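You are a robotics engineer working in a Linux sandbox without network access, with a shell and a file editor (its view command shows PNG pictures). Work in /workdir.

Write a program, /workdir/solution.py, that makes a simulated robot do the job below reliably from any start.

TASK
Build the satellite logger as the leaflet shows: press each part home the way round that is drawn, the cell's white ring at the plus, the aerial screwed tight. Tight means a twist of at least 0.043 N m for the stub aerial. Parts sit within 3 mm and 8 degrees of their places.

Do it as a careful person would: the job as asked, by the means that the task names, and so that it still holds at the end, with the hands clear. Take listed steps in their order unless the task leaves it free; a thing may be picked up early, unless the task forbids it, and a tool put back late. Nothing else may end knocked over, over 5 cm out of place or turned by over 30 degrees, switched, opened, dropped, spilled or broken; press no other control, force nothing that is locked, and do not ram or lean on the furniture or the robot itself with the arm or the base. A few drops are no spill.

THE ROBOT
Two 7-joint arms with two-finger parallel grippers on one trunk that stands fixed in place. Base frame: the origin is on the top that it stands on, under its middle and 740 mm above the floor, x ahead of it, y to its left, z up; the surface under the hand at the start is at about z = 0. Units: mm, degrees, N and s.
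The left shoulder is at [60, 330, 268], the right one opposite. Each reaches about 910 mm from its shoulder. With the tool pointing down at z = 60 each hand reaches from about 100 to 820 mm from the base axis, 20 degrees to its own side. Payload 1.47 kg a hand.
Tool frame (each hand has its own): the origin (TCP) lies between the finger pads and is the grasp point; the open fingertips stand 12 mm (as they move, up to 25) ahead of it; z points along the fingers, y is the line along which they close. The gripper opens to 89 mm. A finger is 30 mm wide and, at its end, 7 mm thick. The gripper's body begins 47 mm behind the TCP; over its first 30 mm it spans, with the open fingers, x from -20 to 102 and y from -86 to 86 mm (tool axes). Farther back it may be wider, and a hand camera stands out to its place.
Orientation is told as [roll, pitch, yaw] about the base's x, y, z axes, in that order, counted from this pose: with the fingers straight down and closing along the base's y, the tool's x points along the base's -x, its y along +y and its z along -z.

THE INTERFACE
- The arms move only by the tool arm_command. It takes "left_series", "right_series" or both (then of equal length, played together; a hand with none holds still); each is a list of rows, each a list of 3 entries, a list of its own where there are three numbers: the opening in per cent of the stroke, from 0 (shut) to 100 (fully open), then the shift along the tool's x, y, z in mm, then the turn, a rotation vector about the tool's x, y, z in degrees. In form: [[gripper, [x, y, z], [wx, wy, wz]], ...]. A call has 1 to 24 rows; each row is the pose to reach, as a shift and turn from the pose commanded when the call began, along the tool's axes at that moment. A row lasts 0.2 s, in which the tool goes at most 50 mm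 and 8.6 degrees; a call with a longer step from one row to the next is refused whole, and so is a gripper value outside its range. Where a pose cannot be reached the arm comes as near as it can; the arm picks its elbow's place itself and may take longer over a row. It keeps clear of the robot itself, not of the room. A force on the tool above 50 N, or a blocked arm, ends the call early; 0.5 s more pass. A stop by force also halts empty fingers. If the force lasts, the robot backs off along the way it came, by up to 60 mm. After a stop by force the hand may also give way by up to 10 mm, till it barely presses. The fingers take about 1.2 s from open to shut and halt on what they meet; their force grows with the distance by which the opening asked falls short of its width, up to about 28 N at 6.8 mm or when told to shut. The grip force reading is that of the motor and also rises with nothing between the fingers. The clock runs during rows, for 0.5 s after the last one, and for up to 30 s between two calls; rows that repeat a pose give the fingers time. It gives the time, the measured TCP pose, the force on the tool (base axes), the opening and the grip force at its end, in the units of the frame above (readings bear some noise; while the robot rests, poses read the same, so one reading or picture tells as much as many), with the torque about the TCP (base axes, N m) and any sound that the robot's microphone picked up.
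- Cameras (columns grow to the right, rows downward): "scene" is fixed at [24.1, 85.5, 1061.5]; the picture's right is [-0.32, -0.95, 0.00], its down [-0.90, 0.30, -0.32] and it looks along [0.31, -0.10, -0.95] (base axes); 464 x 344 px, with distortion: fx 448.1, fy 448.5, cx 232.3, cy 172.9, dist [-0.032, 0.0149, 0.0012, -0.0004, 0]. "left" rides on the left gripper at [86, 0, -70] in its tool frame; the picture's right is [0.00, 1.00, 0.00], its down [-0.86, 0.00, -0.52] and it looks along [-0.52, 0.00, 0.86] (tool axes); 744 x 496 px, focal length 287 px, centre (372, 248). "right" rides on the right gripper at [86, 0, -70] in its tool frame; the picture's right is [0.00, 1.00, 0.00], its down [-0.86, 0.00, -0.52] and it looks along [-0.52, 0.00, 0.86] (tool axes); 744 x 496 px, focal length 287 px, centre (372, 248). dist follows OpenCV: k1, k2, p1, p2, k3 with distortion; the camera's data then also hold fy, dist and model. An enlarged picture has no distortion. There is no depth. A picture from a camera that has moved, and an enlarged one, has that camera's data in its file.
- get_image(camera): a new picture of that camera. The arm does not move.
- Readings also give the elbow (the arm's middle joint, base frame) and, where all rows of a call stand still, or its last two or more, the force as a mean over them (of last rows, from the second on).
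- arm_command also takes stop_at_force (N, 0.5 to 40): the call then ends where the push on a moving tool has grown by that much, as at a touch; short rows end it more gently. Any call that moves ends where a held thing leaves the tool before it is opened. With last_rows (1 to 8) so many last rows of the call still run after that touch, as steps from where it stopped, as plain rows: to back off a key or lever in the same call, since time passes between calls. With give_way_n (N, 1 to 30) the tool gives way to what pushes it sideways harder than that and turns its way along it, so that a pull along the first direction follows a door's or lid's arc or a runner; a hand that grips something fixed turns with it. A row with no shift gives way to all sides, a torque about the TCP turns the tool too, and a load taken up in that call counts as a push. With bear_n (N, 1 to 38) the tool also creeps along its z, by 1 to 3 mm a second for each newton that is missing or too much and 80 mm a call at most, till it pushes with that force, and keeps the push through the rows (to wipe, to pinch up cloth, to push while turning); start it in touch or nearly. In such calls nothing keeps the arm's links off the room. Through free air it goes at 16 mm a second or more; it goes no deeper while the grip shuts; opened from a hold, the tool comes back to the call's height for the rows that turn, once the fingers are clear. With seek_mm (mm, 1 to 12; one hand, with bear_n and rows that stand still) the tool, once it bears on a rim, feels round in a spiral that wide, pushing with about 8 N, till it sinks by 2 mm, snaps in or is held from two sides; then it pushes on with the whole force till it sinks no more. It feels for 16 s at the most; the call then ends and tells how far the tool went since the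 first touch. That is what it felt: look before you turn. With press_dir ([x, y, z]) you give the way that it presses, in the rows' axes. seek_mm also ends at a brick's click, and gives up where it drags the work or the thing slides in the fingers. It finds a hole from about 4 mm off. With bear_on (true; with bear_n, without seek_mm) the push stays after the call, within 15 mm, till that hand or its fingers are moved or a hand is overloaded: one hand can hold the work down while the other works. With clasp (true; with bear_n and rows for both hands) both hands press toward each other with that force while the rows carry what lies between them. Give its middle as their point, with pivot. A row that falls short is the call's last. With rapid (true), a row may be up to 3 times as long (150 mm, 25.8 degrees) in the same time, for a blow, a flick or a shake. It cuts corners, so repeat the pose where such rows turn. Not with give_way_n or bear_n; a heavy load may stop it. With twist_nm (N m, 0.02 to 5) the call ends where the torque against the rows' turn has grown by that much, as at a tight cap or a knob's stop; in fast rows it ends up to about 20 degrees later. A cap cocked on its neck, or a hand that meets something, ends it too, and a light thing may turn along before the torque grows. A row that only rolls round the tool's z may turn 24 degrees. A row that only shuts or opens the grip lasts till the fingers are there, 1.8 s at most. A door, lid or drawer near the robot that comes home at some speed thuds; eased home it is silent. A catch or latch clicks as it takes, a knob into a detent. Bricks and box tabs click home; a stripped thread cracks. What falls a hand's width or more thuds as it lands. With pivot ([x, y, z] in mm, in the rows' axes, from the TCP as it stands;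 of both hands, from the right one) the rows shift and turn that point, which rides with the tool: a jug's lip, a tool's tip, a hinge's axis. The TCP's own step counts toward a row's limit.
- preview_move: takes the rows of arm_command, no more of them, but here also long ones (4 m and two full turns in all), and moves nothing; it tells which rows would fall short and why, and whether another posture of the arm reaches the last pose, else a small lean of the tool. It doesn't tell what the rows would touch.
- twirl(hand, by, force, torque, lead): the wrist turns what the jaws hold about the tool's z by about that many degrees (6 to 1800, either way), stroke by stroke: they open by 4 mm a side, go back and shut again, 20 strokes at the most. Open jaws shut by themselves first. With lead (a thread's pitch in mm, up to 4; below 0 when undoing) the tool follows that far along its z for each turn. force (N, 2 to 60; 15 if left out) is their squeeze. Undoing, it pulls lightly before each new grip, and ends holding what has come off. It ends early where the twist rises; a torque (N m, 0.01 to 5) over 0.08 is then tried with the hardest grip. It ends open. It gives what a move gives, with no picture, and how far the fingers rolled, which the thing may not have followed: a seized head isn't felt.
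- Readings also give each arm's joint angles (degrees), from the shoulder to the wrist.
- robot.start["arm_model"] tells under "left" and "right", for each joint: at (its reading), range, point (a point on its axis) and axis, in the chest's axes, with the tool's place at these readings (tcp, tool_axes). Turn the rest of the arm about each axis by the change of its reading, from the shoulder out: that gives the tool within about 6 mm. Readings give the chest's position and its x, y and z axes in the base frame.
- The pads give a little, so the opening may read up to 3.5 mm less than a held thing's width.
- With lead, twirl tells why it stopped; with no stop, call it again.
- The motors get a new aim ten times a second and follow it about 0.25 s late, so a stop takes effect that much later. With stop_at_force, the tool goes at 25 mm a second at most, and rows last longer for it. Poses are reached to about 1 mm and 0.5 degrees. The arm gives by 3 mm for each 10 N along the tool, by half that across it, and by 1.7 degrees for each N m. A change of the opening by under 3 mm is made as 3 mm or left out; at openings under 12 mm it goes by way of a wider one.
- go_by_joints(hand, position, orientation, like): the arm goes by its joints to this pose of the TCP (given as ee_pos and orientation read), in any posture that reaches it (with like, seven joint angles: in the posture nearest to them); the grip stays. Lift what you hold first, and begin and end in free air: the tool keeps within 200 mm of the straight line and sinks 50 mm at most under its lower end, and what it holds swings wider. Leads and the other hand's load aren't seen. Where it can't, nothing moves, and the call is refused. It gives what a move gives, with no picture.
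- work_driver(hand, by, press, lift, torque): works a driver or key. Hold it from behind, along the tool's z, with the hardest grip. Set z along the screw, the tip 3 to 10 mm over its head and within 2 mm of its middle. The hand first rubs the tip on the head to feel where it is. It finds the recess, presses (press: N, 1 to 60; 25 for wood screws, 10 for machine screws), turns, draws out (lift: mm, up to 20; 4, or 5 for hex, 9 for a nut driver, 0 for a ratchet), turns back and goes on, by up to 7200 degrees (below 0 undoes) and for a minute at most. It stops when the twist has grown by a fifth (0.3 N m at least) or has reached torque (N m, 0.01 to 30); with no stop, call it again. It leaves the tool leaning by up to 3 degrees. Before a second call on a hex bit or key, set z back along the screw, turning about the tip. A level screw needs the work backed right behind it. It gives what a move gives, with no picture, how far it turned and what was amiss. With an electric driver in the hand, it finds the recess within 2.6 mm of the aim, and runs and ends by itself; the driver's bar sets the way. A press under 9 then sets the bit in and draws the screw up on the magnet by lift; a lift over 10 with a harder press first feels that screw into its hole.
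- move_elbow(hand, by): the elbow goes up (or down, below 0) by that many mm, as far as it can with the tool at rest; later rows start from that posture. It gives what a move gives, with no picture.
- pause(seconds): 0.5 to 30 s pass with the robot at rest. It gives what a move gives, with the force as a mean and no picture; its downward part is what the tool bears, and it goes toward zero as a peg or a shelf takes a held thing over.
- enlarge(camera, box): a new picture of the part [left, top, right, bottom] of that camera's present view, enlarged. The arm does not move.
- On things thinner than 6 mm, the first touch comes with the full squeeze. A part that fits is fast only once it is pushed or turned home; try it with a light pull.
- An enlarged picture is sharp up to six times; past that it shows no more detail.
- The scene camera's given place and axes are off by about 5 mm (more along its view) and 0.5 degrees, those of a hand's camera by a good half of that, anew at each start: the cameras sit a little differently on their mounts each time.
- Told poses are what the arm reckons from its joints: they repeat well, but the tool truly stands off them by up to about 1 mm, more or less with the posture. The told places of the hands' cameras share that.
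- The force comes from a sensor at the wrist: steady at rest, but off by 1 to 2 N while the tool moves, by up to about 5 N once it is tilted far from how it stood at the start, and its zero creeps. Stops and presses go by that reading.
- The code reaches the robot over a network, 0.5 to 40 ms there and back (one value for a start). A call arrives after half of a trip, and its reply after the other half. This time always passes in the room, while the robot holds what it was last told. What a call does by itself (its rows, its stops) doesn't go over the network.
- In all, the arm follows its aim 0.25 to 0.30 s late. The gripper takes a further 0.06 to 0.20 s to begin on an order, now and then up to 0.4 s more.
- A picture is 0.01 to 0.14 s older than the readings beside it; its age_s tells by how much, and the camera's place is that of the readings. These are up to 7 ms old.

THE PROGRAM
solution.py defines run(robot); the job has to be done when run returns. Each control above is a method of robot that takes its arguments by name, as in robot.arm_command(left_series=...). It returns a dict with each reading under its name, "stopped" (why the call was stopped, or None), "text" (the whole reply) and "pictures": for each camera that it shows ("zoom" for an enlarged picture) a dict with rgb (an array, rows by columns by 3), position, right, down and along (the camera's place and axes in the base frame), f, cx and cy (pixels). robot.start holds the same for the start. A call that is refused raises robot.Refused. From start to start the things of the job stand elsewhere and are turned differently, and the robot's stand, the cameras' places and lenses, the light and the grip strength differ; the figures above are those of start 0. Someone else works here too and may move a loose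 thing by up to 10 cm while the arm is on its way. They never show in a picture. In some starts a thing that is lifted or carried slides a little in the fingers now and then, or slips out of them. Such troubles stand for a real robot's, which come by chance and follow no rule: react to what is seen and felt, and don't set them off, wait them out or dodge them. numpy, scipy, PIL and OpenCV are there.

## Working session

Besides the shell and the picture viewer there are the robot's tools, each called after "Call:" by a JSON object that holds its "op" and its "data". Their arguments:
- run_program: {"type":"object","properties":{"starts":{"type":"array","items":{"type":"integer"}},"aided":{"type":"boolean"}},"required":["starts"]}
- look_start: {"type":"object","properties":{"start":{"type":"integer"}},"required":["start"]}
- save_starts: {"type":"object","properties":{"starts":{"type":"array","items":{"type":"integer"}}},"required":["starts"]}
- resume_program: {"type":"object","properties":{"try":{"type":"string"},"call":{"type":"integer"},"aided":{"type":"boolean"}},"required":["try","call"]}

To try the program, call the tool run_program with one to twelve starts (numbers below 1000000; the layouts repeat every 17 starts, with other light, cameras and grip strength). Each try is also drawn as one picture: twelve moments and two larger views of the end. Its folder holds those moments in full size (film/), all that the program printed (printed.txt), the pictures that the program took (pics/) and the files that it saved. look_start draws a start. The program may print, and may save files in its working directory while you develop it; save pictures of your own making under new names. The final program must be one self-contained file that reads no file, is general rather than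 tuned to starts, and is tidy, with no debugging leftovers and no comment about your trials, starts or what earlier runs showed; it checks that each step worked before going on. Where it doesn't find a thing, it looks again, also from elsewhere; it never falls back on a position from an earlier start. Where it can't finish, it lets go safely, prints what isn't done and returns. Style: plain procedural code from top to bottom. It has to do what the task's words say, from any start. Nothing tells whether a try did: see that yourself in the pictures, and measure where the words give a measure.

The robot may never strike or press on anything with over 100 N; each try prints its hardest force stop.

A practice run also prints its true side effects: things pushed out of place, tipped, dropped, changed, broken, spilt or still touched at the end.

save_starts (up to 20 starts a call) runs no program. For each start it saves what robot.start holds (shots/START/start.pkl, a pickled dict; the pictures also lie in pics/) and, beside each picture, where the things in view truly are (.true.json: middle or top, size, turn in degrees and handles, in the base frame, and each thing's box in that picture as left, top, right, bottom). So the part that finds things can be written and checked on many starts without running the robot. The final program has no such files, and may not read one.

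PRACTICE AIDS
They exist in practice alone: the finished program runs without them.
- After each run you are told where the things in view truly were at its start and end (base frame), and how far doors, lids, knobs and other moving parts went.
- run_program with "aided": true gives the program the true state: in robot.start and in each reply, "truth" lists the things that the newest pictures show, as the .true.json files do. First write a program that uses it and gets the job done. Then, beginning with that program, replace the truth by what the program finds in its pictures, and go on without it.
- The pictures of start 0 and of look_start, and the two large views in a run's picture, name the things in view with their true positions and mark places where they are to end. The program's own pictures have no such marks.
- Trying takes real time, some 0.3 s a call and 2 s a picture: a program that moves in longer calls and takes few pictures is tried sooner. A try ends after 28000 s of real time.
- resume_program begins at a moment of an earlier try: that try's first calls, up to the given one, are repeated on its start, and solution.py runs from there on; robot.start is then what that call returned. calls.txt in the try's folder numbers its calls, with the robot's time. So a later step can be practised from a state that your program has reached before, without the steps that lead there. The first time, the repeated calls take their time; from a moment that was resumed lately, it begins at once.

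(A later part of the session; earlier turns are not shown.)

```bash
cd /workdir; cat dev/find.py dev/world.py dev/models.py
```

```text
# ---------------------------------------------------------------- finding the parts

def cue(part, view, area):
    """Map of how much the view stands out in the part's colours; for the knob, of its dark top in a bright ring."""
    contrast = ((cv2.absdiff(view.balanced, cv2.medianBlur(view.balanced, 55)).max(-1) - np.float32(15)) / 25).clip(0, 1)
    colours = set(part.colours) - {"black", "glass", "olive", "metal", "gold"} or {"black"}
    found = from_above(view, contrast * np.max([likeness(view, colour) for colour in colours], axis=0).clip(0.25), area, 14)
    if part.name == "knob":
        grey = np.where(W.floor[area] > 0, *(from_above(view, view.rgb[..., 1].astype(np.float32), area, z + 16) for z in (MAT_TOP, 0)))
        ring = cv2.circle(np.zeros((15, 15), np.uint8), (7, 7), 7, 1)
        found += grown((cv2.erode(grown(grey, 1), ring) - grown(grey, 3)).clip(0, 30), 4) / 10
    return found


def spots(part):
    """The places on the table where the wide views show most cues of the part, each with its merit, the best first."""
    area, total, weight = window(W.mat[:3, 3], 620), 0, 1e-9
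    for view in W.views:
        seen = from_above(view, 1 - silhouette(*view.blockers[0], view, 3).astype(np.float32), area, 14) > 0.99
        nearness = seen * (400 / np.linalg.norm(GRID[area] - view.pose[:3, 3], axis=-1)) ** 8
        total, weight = total + nearness * cue(part, view, area), weight + nearness
    merit = cv2.GaussianBlur((total / weight * (W.fixed[area] <= MAT_TOP) * (weight > 1e-2)).astype(np.float32), (0, 0), 5)
    peaks = (merit == grown(merit, 12)) & (merit > 0.05) & (GRID[area][..., 0] > 0)
    return sorted(zip(GRID[area][peaks] + W.floor[area][peaks][:, None] * UP, merit[peaks]), key=lambda spot: -spot[1])


def rotations(part, step):
    """Orientations in which a part may lie, about step degrees apart."""
    slants = np.arange(0, 181, 1.5 * step)
    tilts = [turn("y", slant) for slant in slants]
    if not part.round:
        tilts += [turn(axis, sign * slant) for axis, sign in (("y", -1), ("x", 1), ("x", -1)) for slant in slants[1:-1]]
    return [turn("z", yaw) @ R for R in tilts for yaw in range(0, 1 if part.round and abs(R[2, 2]) > 0.99 else 360, step)]


def forms(part, step):
    """The models that the part may show as, each with its orientations."""
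    return [(part, rotations(part, step))] + [(AERIAL_IN_CUP, [np.eye(3)])] * (part.name == "aerial")


def colour_share(model, T, views):
    """How much (-1 to 1) of what the views should show of the model has its colours."""
    area = np.mean([sum(areas.sum() for _, _, areas in visible_faces(model, T, view)) for view in views])
    return agreement(model, [T], views)[0] / max(area, 1)


def sightings(part):
    """The places where the wide views show something like the part, the likeliest first."""
    found = []
    for place, merit in [spot for spot in spots(part) if not emptied(spot[0])][:14]:
        views = nearest_views(W.views, place + 10 * UP, 3)
        for model, turns in forms(part, 30) if len(views) > 1 else ():
            T = search(model.rough, views, place, turns, (0, 6), 2, min(0.7 * part.size, 26))[0][1]
            T, share = refine(model.rough, polish(model.rough, T, views, (2, 2, 2, 10, 10, 10), 4), views, (3, 2.5, 2), (2, 2, 2, 6, 6, 6))
            found.append((share + (colour_share(model.rough, T, views) + merit) / 4, apply(T, part.middle)))
    places = []
    for _, place in sorted(found, key=lambda entry: -entry[0]):
        if not emptied(place) and all(np.linalg.norm(place - earlier) > 15 for earlier in places):
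            places.append(place)
    return places


def emptied(place):
    """Whether a part has been taken from the place since the wide views were made."""
    return any(np.linalg.norm((place - middle)[:2]) < 14 for middle in W.taken)


def difference(part, A, B):
    """How far (mm) the part's corners lie apart in two poses, at the most; a round part is taken by its axis."""
    points = np.outer(part.hull[:, 2], UP) if part.round else part.hull
    return np.linalg.norm(apply(A, points) - apply(B, points), axis=1).max()


def fit(part, views, place):
    """The pose of the part near a place on the floor that explains the views best, and the share of its edges that they show."""
    results = []
    for model, turns in forms(part, 15):
        picks = []
        for _, T in search(model.rough, views, place, turns, (0, 5, 10), 1.6, min(0.6 * part.size, 26)):
            if len(picks) < 8 and all(difference(part, T, pick) > 9 for pick in picks):
                picks.append(T)
        for T in picks:
            T = polish(model.rough, T, views, (1.5, 1.5, 2, 8, 8, 6))
            for reaches in ((2, 2, 1.5, 1.2), (1.2, 1, 0.7, 0.6)):
                T, share = refine(model, T, views, reaches, (2, 2, 2, 6, 6, 6))
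            results.append((share + colour_share(model, T, views) / 2, T, share))
    return max(results, key=lambda result: result[0])[1:]


def inspect(part, place):
    """Look closely at a place and map it; the part's pose if it lies there."""
    ground = np.r_[place[:2], W.floor[cells(place)]]
    views = look_closely(ground + 10 * UP, 50)
    P, share = fit(part, views, ground)
    log('inspect', part.name, place, apply(P, part.middle), 'share', share, colour_share(part, P, views), 'tilt', angle_between(P[:3, 2], UP))
    if share < 0.53 or share + colour_share(part, P, views) / 2 < 0.68:
        return None
    map_loose_things(views, window(ground, 45), np.arange(2, 70, 2), [(part, P)])
    W.taken.append(apply(P, part.middle))
    return P


def find(part, last_seen):
    """The part's pose. Where it is not at the place expected, the table is looked over again."""
    for attempt in range(4):
        if attempt:
            survey()
        for place in sightings(part)[:1 + attempt] if attempt or last_seen is None else [last_seen]:
            P = inspect(part, place)
            if P is not None:
                return P
    raise Lost("it is nowhere to be seen")


# ---------------------------------------------------------------- the workplace as height maps of 1 mm cells

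CORNER = np.array([-250, -950])
CELLS = (1050, 1900)
GRID = np.dstack([*(np.indices(CELLS) + CORNER[:, None, None]), np.zeros(CELLS)]).astype(np.float32)


def cells(points):
    index = (points[..., :2] - CORNER + 0.5).astype(int)
    return index[..., 0].clip(0, CELLS[0] - 1), index[..., 1].clip(0, CELLS[1] - 1)


def window(place, radius):
    """The cells of a square round a place."""
    low, high = cells(np.asarray(place) - radius), cells(np.asarray(place) + radius)
    return np.s_[low[0]:high[0], low[1]:high[1]]


def grown(image, radius):
    return cv2.dilate(image, cv2.getStructuringElement(cv2.MORPH_ELLIPSE, (2 * radius + 1,) * 2))


def filled(shape, pixels):
    """Mask of the convex outline round some array positions (column, row)."""
    outline = cv2.convexHull(np.round(pixels.clip(-9999, 9999) * 16).astype(np.int32))
    return cv2.fillConvexPoly(np.zeros(shape, np.uint8), outline, 1, shift=4)


def footprint(points, margin):
    """A window of cells, and the mask in it of the outline round the points."""
    area = window(points.mean(0), np.ptp(points[:, :2], axis=0).max() + margin)
    mask = filled(GRID[area].shape[:2], (points - GRID[area][0, 0])[:, 1::-1])
    return area, grown(mask, margin) > 0


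def stamp(heights, model, T, margin=0):
    for solid in model.solids:
        corners = apply(T, np.vstack(corners_of(solid)))
        area, mask = footprint(corners, margin)
        heights[area] = np.maximum(heights[area], mask * corners[:, 2].max())


def map_fixed_things():
    """Heights of the mat, the leaflet, the walls, the shelf, the robot's feet and the carrier with what sits on it."""
    ahead, aside, _ = np.moveaxis(apply(np.linalg.inv(W.mat), GRID), -1, 0)
    W.floor = MAT_TOP * (within_mat(W.mat, GRID) > 0)
    behind, along, _ = np.moveaxis(apply(np.linalg.inv(W.leaflet), GRID), -1, 0)
    heights = np.maximum(W.floor, (behind * 1.37).clip(0, 265) * (np.abs(along) < 235))
    heights[(aside < -670) | (ahead > 390) | ((aside > 565) & (ahead > 45))] = 700
    for x, y, radius, height in ROBOT_FEET:
        heights = np.maximum(heights, height * (np.hypot(GRID[..., 0] - x, GRID[..., 1] - y) < radius))
    W.fixed = heights.astype(np.float32)
    if W.carrier is not None:
        stamp(W.fixed, CARRIER_FOOT, W.carrier, 1)
        for part, T in [(CARRIER, np.eye(4))] + W.seated:
            stamp(W.fixed, part, W.carrier @ T)


ROBOT_FEET = [(60, 330, 66, 16), (60, 330, 50, 200), (60, -330, 66, 16), (60, -330, 50, 200), (0, 0, 60, 700)]


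def from_above(view, image, area, height):
    """What an image of the view shows on a level plane, cell by cell; 0 where it shows nothing."""
    camera = np.array([[view.f, 0, view.centre[0]], [0, view.f, view.centre[1]], [0, 0, 1]]) @ view.pose[:3, :3].T
    homography = camera @ np.c_[[0, 1, 0], [1, 0, 0], GRID[area][0, 0] + height * UP - view.pose[:3, 3]]
    return cv2.warpPerspective(image, homography, GRID[area].shape[1::-1], flags=cv2.INTER_LINEAR | cv2.WARP_INVERSE_MAP)


def silhouette(model, T, view, margin):
    """Mask of the model in the view, grown by a margin (mm)."""
    mask = np.zeros(view.rgb.shape[:2], np.uint8)
    for solid in model.solids:
        mask |= filled(mask.shape, project(view, apply(T, np.vstack(corners_of(solid))))[0])
    return grown(mask, int(margin * view.f / max(project(view, T[:3, 3])[1], 50))) > 0


def map_loose_things(views, area, levels, ignored=()):
    """Heights of what stands about: space is taken where no view sees the floor through it."""
    images = []
    for view in views:
        image = np.where(likeness(view, "floor") > 0, -50, 1).astype(np.float32)
        for model, T in view.blockers + [(CARRIER_ROUGH, W.carrier), (CARRIER_FOOT, W.carrier), *ignored]:
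            image[silhouette(model, T, view, 1.5)] = 0
        images.append(image)
    taken = np.ones(GRID[area].shape[:2], np.uint8)
    heights = np.zeros(taken.shape, np.float32)
    for level, following in zip(levels, levels[1:]):
        votes = sum(from_above(view, image, area, level) for view, image in zip(views, images))
        solid = cv2.morphologyEx((votes > 1.5).astype(np.uint8), cv2.MORPH_OPEN, np.ones((3, 3)))
        solid &= grown(taken, int(following - level)) | (level <= 2 * MAT_TOP)
        heights[solid > 0], taken = following, solid
    W.loose[area] = heights * (W.fixed[area] <= MAT_TOP)


# ---------------------------------------------------------------- the kit

MAT_SIZE = (280, 780)
MAT_TOP = 8.0
BOARD_TOP = 31.5
SOCKET_TOP = 9.1
# module: its place on the carrier, the size of its circuit board and the size of its socket
MODULES = {"receiver": (-30, 23, 28, 34, 23.8, 9.4), "controller": (-82, 25, 21, 52, 9.4, 44.2),
           "radio": (66, 7, 22, 32, 9.4, 26.4), "sensor": (20, 13, 17.8, 22, 16.2, 9.4),
           "display": (-22, -39, 35.3, 33.4, 28.9, 9.4), "memory": (-82, -43, 24, 30, 21.3, 9.4),
           "charger": (82, -45, 19.7, 24.3, 18.7, 9.4), "encoder": (32, -41, 22, 30, 9.4, 21.3)}


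def carrier_solids():
    solids = [box("navy", 0, 0, 250, 158, -1.6, -0.03, "olive")]
    for x, y, width, depth, socket_width, socket_depth in MODULES.values():
        width, depth = np.ceil([width, depth]) + 1.7
        solids.append(box("white", x, y, socket_width, socket_depth, 0, SOCKET_TOP))
        for s in (-0.5, 0.5):
            solids += [box("silk", x + s * width, y, 0.7, depth, -0.03, 0.03), box("silk", x, y + s * depth, width, 0.7, -0.03, 0.03)]
    solids += [box("green", x, 65, 19.5, 12.7, 0, SOCKET_TOP) for x in (-112, -66)]
    solids += [box("gold", 104, 21, 9.8, 9.8, 0, 7), rod("gold", 104, 21, 6.4, 7, 13.5), box("grey", 42, 59, 72.6, 25, 0, 2.5)]
    for s in (-1, 1):
        solids.append(box("grey", 42 + 35.4 * s, 59, 1.8, 25, 2.5, 19))
        solids += [box("grey", 42 + 26.2 * s, 59 + y, 16.6, 1.5, 2.5, 14.7) for y in (-11.7, 11.7)]
    return solids


def module_solids(name, colour, fittings, thickness=1.6):
    _, _, width, depth, socket_width, socket_depth = MODULES[name]
    return [box(colour, 0, 0, width, depth, 0, thickness, "olive"),
            box("black", 0, 0, socket_width - 4.2, socket_depth - 4.2, -8.3, 0)] + fittings


def part_solids():
    return {
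        "terminal": [box("green", 0, 0, 16.9, 12.8, 0, 12.9), box("green", 0, 0, 15.1, 8, -7.5, 0),
                     *[rod("metal", x, 1.55, 3.9, 12.9, 13) for x in (-5.1, 0, 5.1)],
                     *[box("black", x, -6.45, 3.3, 0.1, 2.6, 7.4) for x in (-5.1, 0, 5.1)]],
        "cell": [rod("purple", 0, 0, 18.4, -32.2, 24.5), rod("cream", 0, 0, 18.4, 24.5, 31.8)],
        "receiver": module_solids("receiver", "cream", [
            box("black", 0, 2, 22, 22, 1.6, 4, "mirror"), box("cream", 0, 2, 18, 18, 4, 8, "black")]),
        "controller": module_solids("controller", "teal", [
            box("metal", 0, 24.1, 8.2, 6.7, 1.1, 4), rod("black", 0, -1.7, 7, 1.1, 2)], 1.1),
        "radio": module_solids("radio", "red", [box("metal", 0, 4.5, 16, 18, 1.6, 4.5, "red")]),
        "sensor": module_solids("sensor", "brown", [
            box("gold", 7.6, 5.2, 2.4, 10, 1.6, 1.7), box("gold", -7.6, -4.6, 2.4, 10, 1.6, 1.7),
            box("gold", 3.2, 7.7, 3.4, 3.4, 1.6, 1.7), box("gold", -3.4, 9.3, 3, 1.5, 1.6, 1.7),
            box("gold", -3, -4.3, 1.5, 3, 1.6, 1.7)]),
        "display": module_solids("display", "blue", [
            box("glass", 0, -0.6, 34.2, 23.5, 0.9, 2.7), box("olive", 0.3, -14, 12.5, 3.4, 0.9, 1.5)], 0.9),
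        "memory": module_solids("memory", "purple", [
            box("metal", 0, 5, 15, 15, 1.6, 3.6, "purple"), box("black", 0, -7, 6, 3.5, 1.6, 2.8),
            box("black", 0, 13.7, 11, 2.4, 1.6, 2.8)]),
        "charger": module_solids("charger", "teal", [
            box("metal", 0, -9.2, 6.6, 5.7, 1.6, 4.2), box("black", 4.3, 4.7, 3.6, 5, 1.6, 3)]),
        "encoder": module_solids("encoder", "yellow", [
            box("metal", 0, 0, 12, 13, 1.6, 7.6), rod("metal", 0, 0, 9.5, 7.6, 11), rod("metal", 0, 0, 6, 11, 23),
            box("black", 0, 10.5, 13, 4.8, 1.6, 5.5)]),
        "knob": [rod("mirror", 0, 0, 15.5, 0, 15.9), rod("black", 0, 0, 13.6, 15.9, 16)],
        "aerial": [rod("gold", 0, 0, 12.4, 0, 9.2), rod("black", 0, 0, 12.2, 9.2, 28), rod("black", 0, 0, 12, 27, 52.5, taper=0.66)]}


def gripper_solids(opening):
    """The pads, the backs of the fingers, and then the rest of the hand, in the tool's frame."""
    tip, gap = fingertip(opening), opening / 2
    return ([box("black", 0, s * (gap + 3.5), 31, 7, tip - 39, tip) for s in (-1, 1)]
            + [box("black", 0, s * (gap + 10), 16, 6, tip - 39, tip - 6) for s in (-1, 1)]
            + [box("black", 0, s * (gap + 19), 32, 30, -60, tip - 35) for s in (-1, 1)]
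            + [box("black", 4, 0, 54, max(110, opening + 104), -82, -36), box("black", -8, 0, 104, 110, -150, -80),
               box("black", 92, 0, 40, 34, -110, -78), box("black", 94, 0, 22, 34, -78, -64)])


def fingertip(opening):
    """How far the fingertips stand ahead of the TCP."""
    return np.sqrt(55 ** 2 - (opening / 2 - 8.9) ** 2) - 29.4


MAT = build([box("mat", 0, 0, *MAT_SIZE, 0, MAT_TOP)], 5)
CARRIER = build(carrier_solids(), 1.2)
CARRIER_ROUGH = build([solid for solid in carrier_solids() if solid.colour != "silk"], 2.5)
CARRIER_FOOT = build([box("black", 0, 0, 266, 172, -BOARD_TOP, -8)], 20)


def make_part(name, solids, held_by=0):
    """A part's model; it is gripped by one of its solids."""
    part = build(solids, 0.7)
    part.name, part.rough, part.grip, part.round = name, build(solids, 1.2), solids[held_by], solids[0].sides > 4
    part.size = np.ptp(part.hull, axis=0).max()
    part.middle = np.average([solid.middle for solid in solids], axis=0, weights=[solid.half.prod() for solid in solids])
    return part


PARTS = {name: make_part(name, solids, int(name == "aerial")) for name, solids in part_solids().items()}
CUP = build([rod("black", 0, 0, 26.3, 0, 7.3)], 5)
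AERIAL_IN_CUP = make_part("aerial", PARTS["aerial"].solids + CUP.solids)
# The leaflet's steps: the part, its seat on the carrier, and how far it goes in from its first touch.
STEPS = ([("terminal", frame([x, 65, 10.2]), 7) for x in (-112, -66)]
         + [("cell", frame([42, 59, 12], turn("y", 90)), 10)]
         + [(name, frame([*MODULES[name][:2], 10.3]), 7.1) for name in MODULES]
         + [("knob", frame([*MODULES["encoder"][:2], 23]), 10), ("aerial", frame([104, 21, 7]), 6.5)])
```

```bash
cd /workdir; cat dev/vis.py dev/off.py; cat tmp/mk.py
```

```text
# ---------------------------------------------------------------- solid models

def box(colour, x, y, width, depth, low, high, rim=None, sides=4, taper=1.0):
    """An upright box; rim is the colour of its sides where that differs."""
    return SimpleNamespace(colour=colour, rim=rim or colour, sides=sides, taper=taper,
                           middle=np.array([x, y, (low + high) / 2]), half=np.array([width, depth, high - low]) / 2)


def rod(colour, x, y, diameter, low, high, rim=None, taper=1.0):
    return box(colour, x, y, diameter, diameter, low, high, rim, 24, taper)


def corners_of(solid):
    """The lower and the upper corners of a solid."""
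    angles = np.arange(solid.sides) * 2 * np.pi / solid.sides
    ring = np.array([[1, -1], [1, 1], [-1, 1], [-1, -1]]) if solid.sides == 4 else np.c_[np.cos(angles), np.sin(angles)]
    return [solid.middle + solid.half * np.c_[ring * scale, np.full(solid.sides, z)] for scale, z in ((1, -1), (solid.taper, 1))]


def unit(vectors):
    return vectors / (np.linalg.norm(vectors, axis=-1, keepdims=True) + 1e-12)


def spread(length, spacing):
    count = max(1, int(round(length / spacing)))
    return (np.arange(count) + 0.5) / count


def build(solids, spacing):
    """A model: the planes of each solid, and sample points along the edges and on the faces.

    An edge row holds the point, the direction, the normals of both faces and their colour numbers.
    A face row holds the point, the normal, the area and the colour number.
    """
    planes, edges, faces = [], [], []
    for index, solid in enumerate(solids):
        cap, rim, height = 2 * index, 2 * index + 1, 2 * solid.half[2]
        lower, upper = corners_of(solid)
        normals = unit(np.cross(np.roll(lower, -1, axis=0) - lower, upper - lower))
        planes.append((np.vstack([normals, UP, -UP]), np.r_[(normals * lower).sum(1), upper[0, 2], -lower[0, 2]] - 0.01))
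        for k, normal in enumerate(normals):
            following = (k + 1) % solid.sides
            for ring, out in ((upper, UP), (lower, -UP)):
                run = ring[following] - ring[k]
                edges += [np.r_[ring[k] + t * run, unit(run), normal, out, rim, cap] for t in spread(np.linalg.norm(run), spacing)]
            if height > 1:
                rise, length = upper[k] - lower[k], np.linalg.norm(run)
                edges += [np.r_[lower[k] + t * rise, unit(rise), normal, normals[k - 1], rim, rim] for t in spread(height, spacing)]
                spots = [lower[k] + t * rise + s * run * (1 + t * (solid.taper - 1))
                         for s in spread(length, 2 * spacing) for t in spread(height, 2 * spacing)]
                faces += [np.r_[spot, normal, length * height / len(spots), rim] for spot in spots]
        xs, ys = (2 * spread(2 * half, 2 * spacing) - 1 for half in solid.half[:2])
        for scale, z in ((1, -1), (solid.taper, 1)):
            area = 4 * solid.half[0] * solid.half[1] * scale ** 2 / len(xs) / len(ys)
            faces += [np.r_[solid.middle + solid.half * (x * scale, y * scale, z), z * UP, area, cap]
                      for x in xs for y in ys if solid.sides == 4 or np.hypot(x, y) < 1]
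    corners = np.vstack([ring for solid in solids for ring in corners_of(solid)])
    model = SimpleNamespace(solids=solids, planes=planes, edges=np.array(edges), faces=np.array(faces),
                            colours=np.array([(solid.colour, solid.rim) for solid in solids]).ravel(),
                            hull=corners[ConvexHull(corners).vertices])
    model.faces = model.faces[~hidden(model, model.faces[:, :3], model.faces[:, :3] + 0.3 * model.faces[:, 3:6])]
    return model


def hidden(model, points, eye):
    """Which of the points a solid of the model hides from the eye."""
    result = np.zeros(len(points), bool)
    for normal, offset in model.planes:
        rate = (eye - points) @ normal.T
        rate[np.abs(rate) < 1e-9] = 1e-9
        t = (offset - points @ normal.T) / rate
        enter = np.where(rate < 0, t, 0).max(1).clip(0)
        result |= np.where(rate > 0, t, 1).min(1).clip(None, 1) > enter
    return result


# ---------------------------------------------------------------- pictures

def project(view, points):
    """Array positions (column, row) and depths of points in the base frame."""
    local = (points - view.pose[:3, 3]) @ view.pose[:3, :3]
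    depth = np.maximum(local[..., 2], 1e-3)
    return view.f * local[..., :2] / depth[..., None] + view.centre, depth


def inside(view, pixels, margin=0):
    rows, columns = view.rgb.shape[:2]
    return (pixels >= margin).all(-1) & (pixels[..., 0] <= columns - 1 - margin) & (pixels[..., 1] <= rows - 1 - margin)


def sample(image, pixels, mode=cv2.INTER_LINEAR):
    return cv2.remap(image, pixels.astype(np.float32), None, mode, borderMode=cv2.BORDER_REPLICATE)


def blocked(view, points, blockers):
    """Which of the points other things (pairs of model and pose) hide in the view."""
    result = np.zeros(len(points), bool)
    for model, T in blockers:
        back = np.linalg.inv(T)
        result |= hidden(model, apply(back, points), apply(back, view.pose[:3, 3]))
    return result


def edge_offsets(model, T, view, reach, blockers):
    """How far the picture's edges lie from the outlines of the model's colours, in mm across the view."""
    eye = apply(np.linalg.inv(T), view.pose[:3, 3])
    edges = model.edges
    first, second = (((eye - edges[:, :3]) * edges[:, k:k + 3]).sum(1) > 0 for k in (6, 9))
    colours = model.colours[edges[:, 12:14].astype(int)]
    pixels, depth = project(view, apply(T, edges[:, :3]))
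    keep = (first != second) | (first & (colours[:, 0] != colours[:, 1]))
    keep &= inside(view, pixels, 3 + reach * view.f / np.median(depth))
    keep[keep] = ~hidden(model, edges[keep, :3], eye) & ~blocked(view, apply(T, edges[keep, :3]), view.blockers + blockers)
    if not keep.any():
        return None
    edges, second, colours = edges[keep], second[keep], np.where(second, colours[:, 1], colours[:, 0])[keep]
    normals = unit(np.cross(edges[:, 3:6], eye - edges[:, :3]))
    outward = (normals * np.where(second[:, None], edges[:, 6:9], edges[:, 9:12])).sum(1)
    normals = (normals * np.sign(outward)[:, None]) @ T[:3, :3].T
    points, steps = apply(T, edges[:, :3]), np.linspace(-1.25, 1.25, 31) * reach
    lines = points[:, None] + steps[:, None] * normals[:, None]
    pixels = project(view, lines)[0]
    way = unit(pixels[:, -1:] - pixels[:, :1])
    slope = sample(view.slopes[0], pixels) * way[..., :1] + sample(view.slopes[1], pixels) * way[..., 1:]
    strength, fitting = np.sqrt((slope ** 2).mean(2)), np.ones(lines.shape[:2])
    for colour in set(colours):
        rows, aside = colours == colour, 0.6 * normals[colours == colour, None]
        if colour in SHADE:
            strength[rows] = (-SHADE[colour] * slope[rows].mean(2)).clip(0)
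        else:
            fitting[rows] += (lookup(view, colour, lines[rows] - aside) - lookup(view, colour, lines[rows] + aside)).clip(-0.7)
    left, peak, right = strength[:, :-2], strength[:, 1:-1], strength[:, 2:]
    merit = np.sqrt(peak) * ((peak > left) & (peak >= right)) * (fitting * np.exp(-(steps / reach) ** 2))[:, 1:-1]
    rows, best = np.arange(len(edges)), merit.argmax(1)
    left, peak, right = left[rows, best], peak[rows, best], right[rows, best]
    fine = (right - left) / np.maximum(2 * (2 * peak - left - right), 1e-6)
    offsets = steps[1:-1][best] + fine.clip(-0.5, 0.5) * (steps[1] - steps[0])
    weights = (merit.max(1) > 0) * peak ** 2 / (peak ** 2 + 9)
    return SimpleNamespace(edges=edges, points=points, normals=normals, offsets=offsets, weights=weights)


def moved(T, step, axes):
    """T shifted, and turned about its own origin, along the given axes."""
    return frame(T[:3, 3] + axes @ step[:3], Rotation.from_rotvec(axes @ step[3:6]).as_matrix() @ T[:3, :3])


def refine(model, T, views, reaches, freedom=(20, 20, 20, 30, 30, 30), axes=np.eye(3), blockers=(), prior=None):
    """Pose at which the model's outlines lie on the edges in the views, and the share of them that do.

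    freedom is how far (mm, degrees) the pose is expected to differ from the prior along the axes.
    All outlines may also swell or shrink a little together, and each of several views may shift
    a little by itself, as the arm's readings do.
    """
    prior = T if prior is None else prior
    stiffness = 1 / np.r_[freedom[:3], np.radians(freedom[3:]), 0.06, [0.3 if len(views) > 1 else 1e-3] * 3 * len(views)] ** 2
    drift, share = np.zeros((len(views), 3)), 0.0
    for reach in reaches:
        blocks, offsets, weights = [], [], []
        for k, view in enumerate(views):
            found = edge_offsets(model, shifted(T, drift[k]), view, reach, list(blockers))
            if found:
                block = np.zeros((len(found.offsets), len(stiffness)))
                block[:, :3] = found.normals @ axes
                block[:, 3:6] = np.cross(found.points - T[:3, 3], found.normals) @ axes
                block[:, 6] = 1
                block[:, 7 + 3 * k:10 + 3 * k] = found.normals
                blocks.append(block)
                offsets.append(found.offsets)
                weights.append(found.weights)
        if not blocks:
            return T, 0.0
        J, offsets, weights = np.vstack(blocks), np.concatenate(offsets), np.concatenate(weights)
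        spin = Rotation.from_matrix(T[:3, :3] @ prior[:3, :3].T).as_rotvec()
        so_far = np.r_[(T[:3, 3] - prior[:3, 3]) @ axes, spin @ axes, 0, drift.ravel()]
        step = np.zeros(len(stiffness))
        for width in (0.7, 0.5, 0.35, 0.25, 0.25):
            w = weights / (1 + ((offsets - J @ step) / (width * reach)) ** 2) ** 2 / max(0.4, reach / 2) ** 2
            step = np.linalg.solve((J.T * w) @ J + np.diag(stiffness), (J.T * w) @ offsets - stiffness * so_far)
        T, drift = moved(T, step, axes), drift + step[7:].reshape(-1, 3)
        share = float(np.mean(weights * (np.abs(offsets - J @ step) < 0.4 * reach)))
    return T, share


SHADE = {"white": 1, "silk": 1, "black": -1}
PALETTE = {"mat": (125, 145, 158), "table": (175, 171, 160), "navy": (8, 26, 48), "cloth": (35, 85, 135),
           "green": (35, 125, 55), "teal": (35, 122, 84), "red": (150, 18, 4), "purple": (90, 22, 122),
           "blue": (12, 72, 145), "yellow": (140, 110, 4), "gold": (210, 170, 40), "brown": (62, 52, 36),
           "black": (24, 19, 13), "olive": (85, 75, 30), "grey": (55, 48, 42), "metal": (200, 196, 188), "cream": (205, 195, 175), "white": (200, 195, 180)}


def colour_tables():
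    """For each colour, how much (-1 to 1) a pixel value speaks for it: over the table, over either, over the mat."""
    density = {}
    for name, rgb in PALETTE.items():
        matt = name in ("mat", "table")
        shade, glare = np.meshgrid(np.linspace(0.3, 1.5, 49), np.r_[0, np.geomspace(0.002, 0.02 if matt else 0.35, 30)])
        weight = np.exp(-((shade - 0.95) / 0.45) ** 2) * np.where(glare == 0, 25, 1)
        pixels = 255 * ((shade[..., None] * rgb / 255) ** 2.2 + glare[..., None]).clip(0, 0.999) ** (1 / 2.2)
        counts = np.histogramdd(pixels.reshape(-1, 3), 43, [(0, 258)] * 3, weights=weight.ravel())[0]
        density[name] = gaussian_filter(counts / counts.sum(), 0.9 if matt else 1.3).ravel()
    for name in ("teal", "brown", "blue"):
        density[name] = 0.65 * density[name] + 0.25 * density["metal"] + 0.05 * (density["gold"] + density["black"])
    density["olive"] = 0.8 * density["olive"] + 0.1 * (density["table"] + density["black"])
    density["glass"] = 0.6 * density["black"] + 0.2 * (density["grey"] + density["metal"])
    density["mirror"] = (density["metal"] + density["mat"] + density["table"]) / 3
    anything = 1 / 43 ** 3
    floor = np.array([share * density["mat"] + (1 - share) * density["table"] for share in (0.02, 0.5, 0.98)])
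    tables = {"floor": np.tanh(np.log((floor + 0.01 * anything) / (2 * anything + 0.5 * density["black"])))}
    for name, own in density.items():
        rest = 0.15 * anything + sum(0.08 * density[other] for other in ("black", "navy", "cloth") if other != name)
        rest = rest + (floor if name != "mat" else 0 * floor + density["table"] + anything)
        tables[name] = (own - rest) / (own + rest)
    return {name: table.astype(np.float32).ravel() for name, table in tables.items()}


TABLES = colour_tables()


def white_balance(images):
    """Gains that bring the mat and the table in these images to their colours."""
    pixels = np.vstack([image[::6, ::6].reshape(-1, 3) for image in images]).astype(float)
    pixels = pixels[pixels.min(1) > 70]
    blueness = pixels[:, 2] / pixels[:, 0]
    nominal = np.where((blueness > 1.09)[:, None], PALETTE["mat"], PALETTE["table"])
    ratio = (nominal / pixels)[(blueness > 0.78) & (blueness < 1.6)]
    return np.median(ratio / ratio[:, 1:2], axis=0) * np.median(ratio[:, 1])


def make_view(picture, correction=np.eye(4), gain=1.0, mat=None, blockers=()):
    """A picture with its camera's corrected pose, its gradients and the colour bin of each pixel."""
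    axes = np.c_[picture["right"], picture["down"], picture["along"]]
    told = frame(picture["position"], Rotation.from_matrix(axes).as_matrix())
    smooth = cv2.GaussianBlur(picture["rgb"].astype(np.float32), (0, 0), 0.9)
    view = SimpleNamespace(rgb=picture["rgb"], f=picture["f"], centre=np.array([picture["cx"], picture["cy"]]) - 0.5,
                           told=told, pose=told @ correction, blockers=list(blockers), maps={},
                           slopes=[cv2.Sobel(smooth, -1, dx, 1 - dx, scale=1 / 8) for dx in (1, 0)])
    ground = 1
    if mat is not None:
        rows, columns = np.indices(smooth.shape[:2])
        rays = np.dstack([columns - view.centre[0], rows - view.centre[1], 0 * rows + view.f]) @ view.pose[:3, :3].T
        spots = view.pose[:3, 3] + rays * (view.pose[2, 3] - MAT_TOP / 2) / np.maximum(-rays[..., 2:], 1)
        ground = np.digitize(within_mat(mat, spots), (-6, 6))
    view.balanced = (smooth * gain).clip(0, 255).astype(np.uint8)
    view.bins = (view.balanced // 6).astype(np.int32) @ [43 * 43, 43, 1] + ground * 43 ** 3
    return view


def within_mat(mat, points):
    """How far (mm) the points lie inside the mat's outline."""
    return (np.array(MAT_SIZE) / 2 - np.abs(apply(np.linalg.inv(mat), points)[..., :2])).min(-1)


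def likeness(view, colour):
    """Image of how much each pixel speaks for the colour."""
    if colour not in view.maps:
        view.maps[colour] = TABLES[colour][view.bins]
    return view.maps[colour]


def lookup(view, colour, points):
    """The likeness at the places of a 2-D array of points; 0 outside the picture."""
    pixels = project(view, points)[0].clip(-9, 2000).astype(np.float32)
    return cv2.remap(likeness(view, colour), pixels, None, cv2.INTER_LINEAR)


# ---------------------------------------------------------------- finding a model's pose

def visible_faces(model, T, view):
    """For each colour, the model's face points that the view shows and the areas that they cover in it."""
    eye = apply(np.linalg.inv(T), view.pose[:3, 3])
    faces = model.faces[model.faces[:, 3:6] @ eye > 0]
    faces = faces[~hidden(model, faces[:, :3], eye) & ~blocked(view, apply(T, faces[:, :3]), view.blockers)]
    colours = model.colours[faces[:, 7].astype(int)]
    areas = faces[:, 6] * (faces[:, 3:6] @ eye) / np.linalg.norm(eye)
    return [(colour, faces[colours == colour], areas[colours == colour]) for colour in sorted(set(colours) & set(TABLES))]


def agreement(model, poses, views):
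    """For each of some poses near the first, the area (mm2) of the model whose colours the views confirm."""
    poses, score = np.array(poses), np.zeros(len(poses))
    for view in views:
        sight = unit(np.einsum("kji,kj->ki", poses[:, :3, :3], view.pose[:3, 3] - poses[:, :3, 3]))
        for colour, faces, _ in visible_faces(model, poses[0], view):
            points = faces[:, :3] @ poses[:, :3, :3].transpose(0, 2, 1) + poses[:, None, :3, 3]
            score += (lookup(view, colour, points) * (sight @ faces[:, 3:6].T).clip(0)) @ faces[:, 6]
    return score / len(views)


def search(model, views, place, rotations, lifts, cell, radius):
    """For each rotation, the best pose of the model standing within radius of a place; the best come first."""
    size = next_fast_len(int(2 * (radius + np.ptp(model.hull, axis=0).max() * 0.7) / cell), real=True)
    plane = place[2] + np.mean(lifts) + np.ptp(model.hull[:, 2]) / 2
    steps = ((np.arange(3 * size) - 1) / 3 - size // 2) * cell
    grid = np.dstack(np.broadcast_arrays(place[0] + steps[:, None], place[1] + steps[None], plane))
    spectra = [{colour: rfft2(cv2.resize(lookup(view, colour, grid), (size, size), interpolation=cv2.INTER_AREA))
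                for colour in set(model.colours) & set(TABLES)} for view in views]
    waves = np.dstack(np.meshgrid(np.fft.fftfreq(size), np.fft.rfftfreq(size), indexing="ij"))
    rays = np.array([(place[0], place[1], plane) - view.pose[:3, 3] for view in views])
    parallax = np.array([[np.exp(-2j * np.pi * waves @ ray[:2] / ray[2] * lift / cell) for ray in rays] for lift in lifts])
    shifts = (np.arange(size) - size // 2) * cell
    outside = np.hypot(shifts[:, None], shifts[None]) > radius
    found = []
    for R in rotations:
        hull = model.hull @ R.T
        T = frame(place - np.r_[hull[:, :2].mean(0), hull[:, 2].min()], R)
        products = np.zeros(parallax.shape[1:], complex)
        for product, view, spectrum in zip(products, views, spectra):
            eye = view.pose[:3, 3]
            for colour, faces, areas in visible_faces(model, T, view):
                ray = apply(T, faces[:, :3]) - eye
                cells = np.round((eye[:2] + ray[:, :2] * (plane - eye[2]) / ray[:, 2:] - place[:2]) / cell).astype(int) % size
                product += spectrum[colour] * rfft2(np.bincount(cells @ [size, 1], areas, size * size).reshape(size, size)).conj()
        scores = np.where(outside, -np.inf, irfft2((parallax * products).sum(1), (size, size)))
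        k, i, j = np.unravel_index(scores.argmax(), scores.shape)
        found.append((scores.max() / len(views), shifted(T, [shifts[i], shifts[j], lifts[k]])))
    return sorted(found, key=lambda entry: -entry[0])


def polish(model, T, views, scatter, rounds=6):
    """The pose near T whose colours agree best, by rounds of random trials; scatter is in mm and degrees."""
    random, scatter = np.random.default_rng(0), np.r_[scatter[:3], np.radians(scatter[3:])]
    for _ in range(rounds):
        steps = random.normal(size=(120, 6)) * scatter
        steps[0] = 0
        poses = np.tile(T, (len(steps), 1, 1))
        poses[:, :3, :3] = Rotation.from_rotvec(steps[:, 3:]).as_matrix() @ T[:3, :3]
        poses[:, :3, 3] += steps[:, :3]
        best = steps[np.argsort(-agreement(model, poses, views))[:12]]
        T, scatter = moved(T, best.mean(0), np.eye(3)), 0.3 * scatter + 0.7 * np.sqrt((best ** 2).mean(0))
    return T
import sys; sys.path.insert(0,'/workdir/dev')
import numpy as np, cv2
import pickle, time
from scipy.spatial import ConvexHull
from sheet import sheet, rect, gam
np.set_printoptions(suppress=True, precision=2, linewidth=170)
def load(*names):
    for n in names: exec(open(f'/workdir/dev/{n}.py').read(), globals())
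def cam(view): return dict(position=view.pose[:3,3], right=view.pose[:3,0], down=view.pose[:3,1], along=view.pose[:3,2], f=view.f, cx=view.centre[0], cy=view.centre[1], rgb=view.rgb)
def overlay(model,T,view,reach=0.5,crop=None,g=0.7,blockers=()):
    im=gam(view.rgb,g).copy(); f=edge_offsets(model,T,view,reach,list(blockers))
    s=1
    if crop:
        c,d=project(view,T[:3,3]+T[:3,:3]@model.hull.mean(0)); r=crop*view.f/d; s=200/r
        M=np.array([[s,0,200-s*c[0]],[0,s,200-s*c[1]]]); im=cv2.warpAffine(im,M,(400,400),flags=cv2.INTER_CUBIC)
    if f:
        px=project(view,f.points)[0]
        if crop: px=px*s+M[:,2]
        for p,o,w in zip(px,f.offsets,f.weights):
            cv2.circle(im,(int(p[0]*16),int(p[1]*16)),16,(0,255,0) if w>0.4 and abs(o)<0.2 else (255,0,0),-1,cv2.LINE_AA,4)
    return im
def fit_dims(solids, obs, spacing, reach, free, stiff=0.5, drift=0.4, blockers=()):
    """obs: list of [T, views, drift]; free: dict solid index -> string of which among 'xywdlh' may change"""
    model=build(solids,spacing); P=6*len(solids); H=np.eye(P)/stiff**2; g=np.zeros(P)
    mask=np.array([c in free.get(i,'') for i in range(len(solids)) for c in 'xywdlh'])
    res=[]
    for ob in obs:
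        T,views=ob[0],ob[1]; n=6+3*len(views); rows=[];o=[];w=[]
        if len(ob)<3: ob.append(np.zeros((len(views),3)))
        for k,v in enumerate(views):
            f=edge_offsets(model,shifted(T,ob[2][k]),v,reach,list(blockers))
            if not f: continue
            B=np.zeros((len(f.offsets),n+P)); B[:,:3]=f.normals; B[:,3:6]=np.cross(f.points-T[:3,3],f.normals); B[:,6+3*k:9+3*k]=f.normals
            nl=f.normals@T[:3,:3]
            for r,(e,m) in enumerate(zip(f.edges,nl)):
                i=int(e[12])//2; s=solids[i]; a=(e[:3]-s.middle)/s.half
                B[r,n+6*i:n+6*i+6]=[m[0],m[1],m[0]*a[0]/2,m[1]*a[1]/2,m[2]*(1-a[2])/2,m[2]*(1+a[2])/2]
                if s.half[2]<0.3: B[r,n+6*i+4:n+6*i+6]=[0,m[2]]
                if s.sides>4: B[r,n+6*i+2]+=B[r,n+6*i+3]; B[r,n+6*i+3]=0
            rows.append(B);o.append(f.offsets);w.append(f.weights)
        if not rows: continue
        B=np.vstack(rows); B[:,n:]*=mask; o=np.concatenate(o); w=np.concatenate(w)/(1+(o/(0.45*reach))**2)**2/0.3**2
        A=(B.T*w)@B; b=(B.T*w)@o
        A[:n,:n]+=np.diag(np.r_[[1e-3]*6,[1/drift**2 if len(views)>1 else 1e6]*(n-6)]); b[6:n]-=ob[2].ravel()/drift**2
        Ai=np.linalg.inv(A[:n,:n]); H+=A[n:,n:]-A[n:,:n]@Ai@A[:n,n:]; g+=b[n:]-A[n:,:n]@Ai@b[:n]
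        res.append((ob,Ai,A[:n,n:],b[:n]))
    d=np.linalg.solve(H,g)
    for ob,Ai,C,b in res:
        st=Ai@(b-C@d); ob[0]=moved(ob[0],st,np.eye(3)); ob[2]=ob[2]+st[6:].reshape(-1,3)
    for s,e in zip(solids,d.reshape(-1,6)):
        if s.half[2]<0.3: e[4]=e[5]
        if s.sides>4: e[3]=e[2]
        s.middle=s.middle+[e[0],e[1],(e[4]+e[5])/2]; s.half=s.half+[e[2]/2,e[3]/2,(e[5]-e[4])/2]
    return np.abs(d).max()
def show(solids,idx=None):
    for i,s in enumerate(solids):
        if idx is None or i in idx: print(i,s.colour,'rod' if s.sides>4 else 'box',np.round([s.middle[0],s.middle[1],2*s.half[0],2*s.half[1],s.middle[2]-s.half[2],s.middle[2]+s.half[2]],2))
def restore(run,start):
    state,pics=pickle.load(open(f'/workdir/runs/{run}_start{start}/dump.pkl','rb'))
    W.robot=SimpleNamespace(start=pickle.load(open(f'/workdir/shots/{start%17}/start.pkl','rb'))); W.readings=dict(W.robot.start)
    vars(W).update(state); W.loose=W.loose.astype(np.float32); W.seated=[]; W.failed=[]; W.looks=[]; map_fixed_things()
    for p in pics: p['rgb']=cv2.imdecode(p['jpg'],1); p['fingers']=(gripper(round(p['width'])),p['tool'])
    return pics
def ALL(*more): load('kin','vis','models','world','mot','plan','eye',*more)
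def heat(area=None):
    area=area or np.s_[230:830,int(W.mat[1,3]+950-620):int(W.mat[1,3]+950+560)]
    return cv2.applyColorMap((np.sqrt(np.maximum(W.loose,W.fixed*(W.fixed>8))[area]/170).clip(0,1)*255).astype(np.uint8)[::-1,::-1],cv2.COLORMAP_TURBO)[...,::-1]
import sys, pickle, numpy as np
args=sys.argv[1:]; state=''
if args and args[0].startswith('runs/'):
    st=pickle.load(open(f'/workdir/{args.pop(0)}/dump.pkl','rb'))[0]; st.pop('loose')
    np.set_printoptions(precision=6,threshold=100000)
    state='\narray=np.array\nSTATE='+repr(st)+'\n'
names=['kin','vis','models','world','mot','plan','eye']+args
open('/workdir/solution.py','w').write(''.join(open(f'/workdir/dev/{n}.py').read() for n in names)+state)
```

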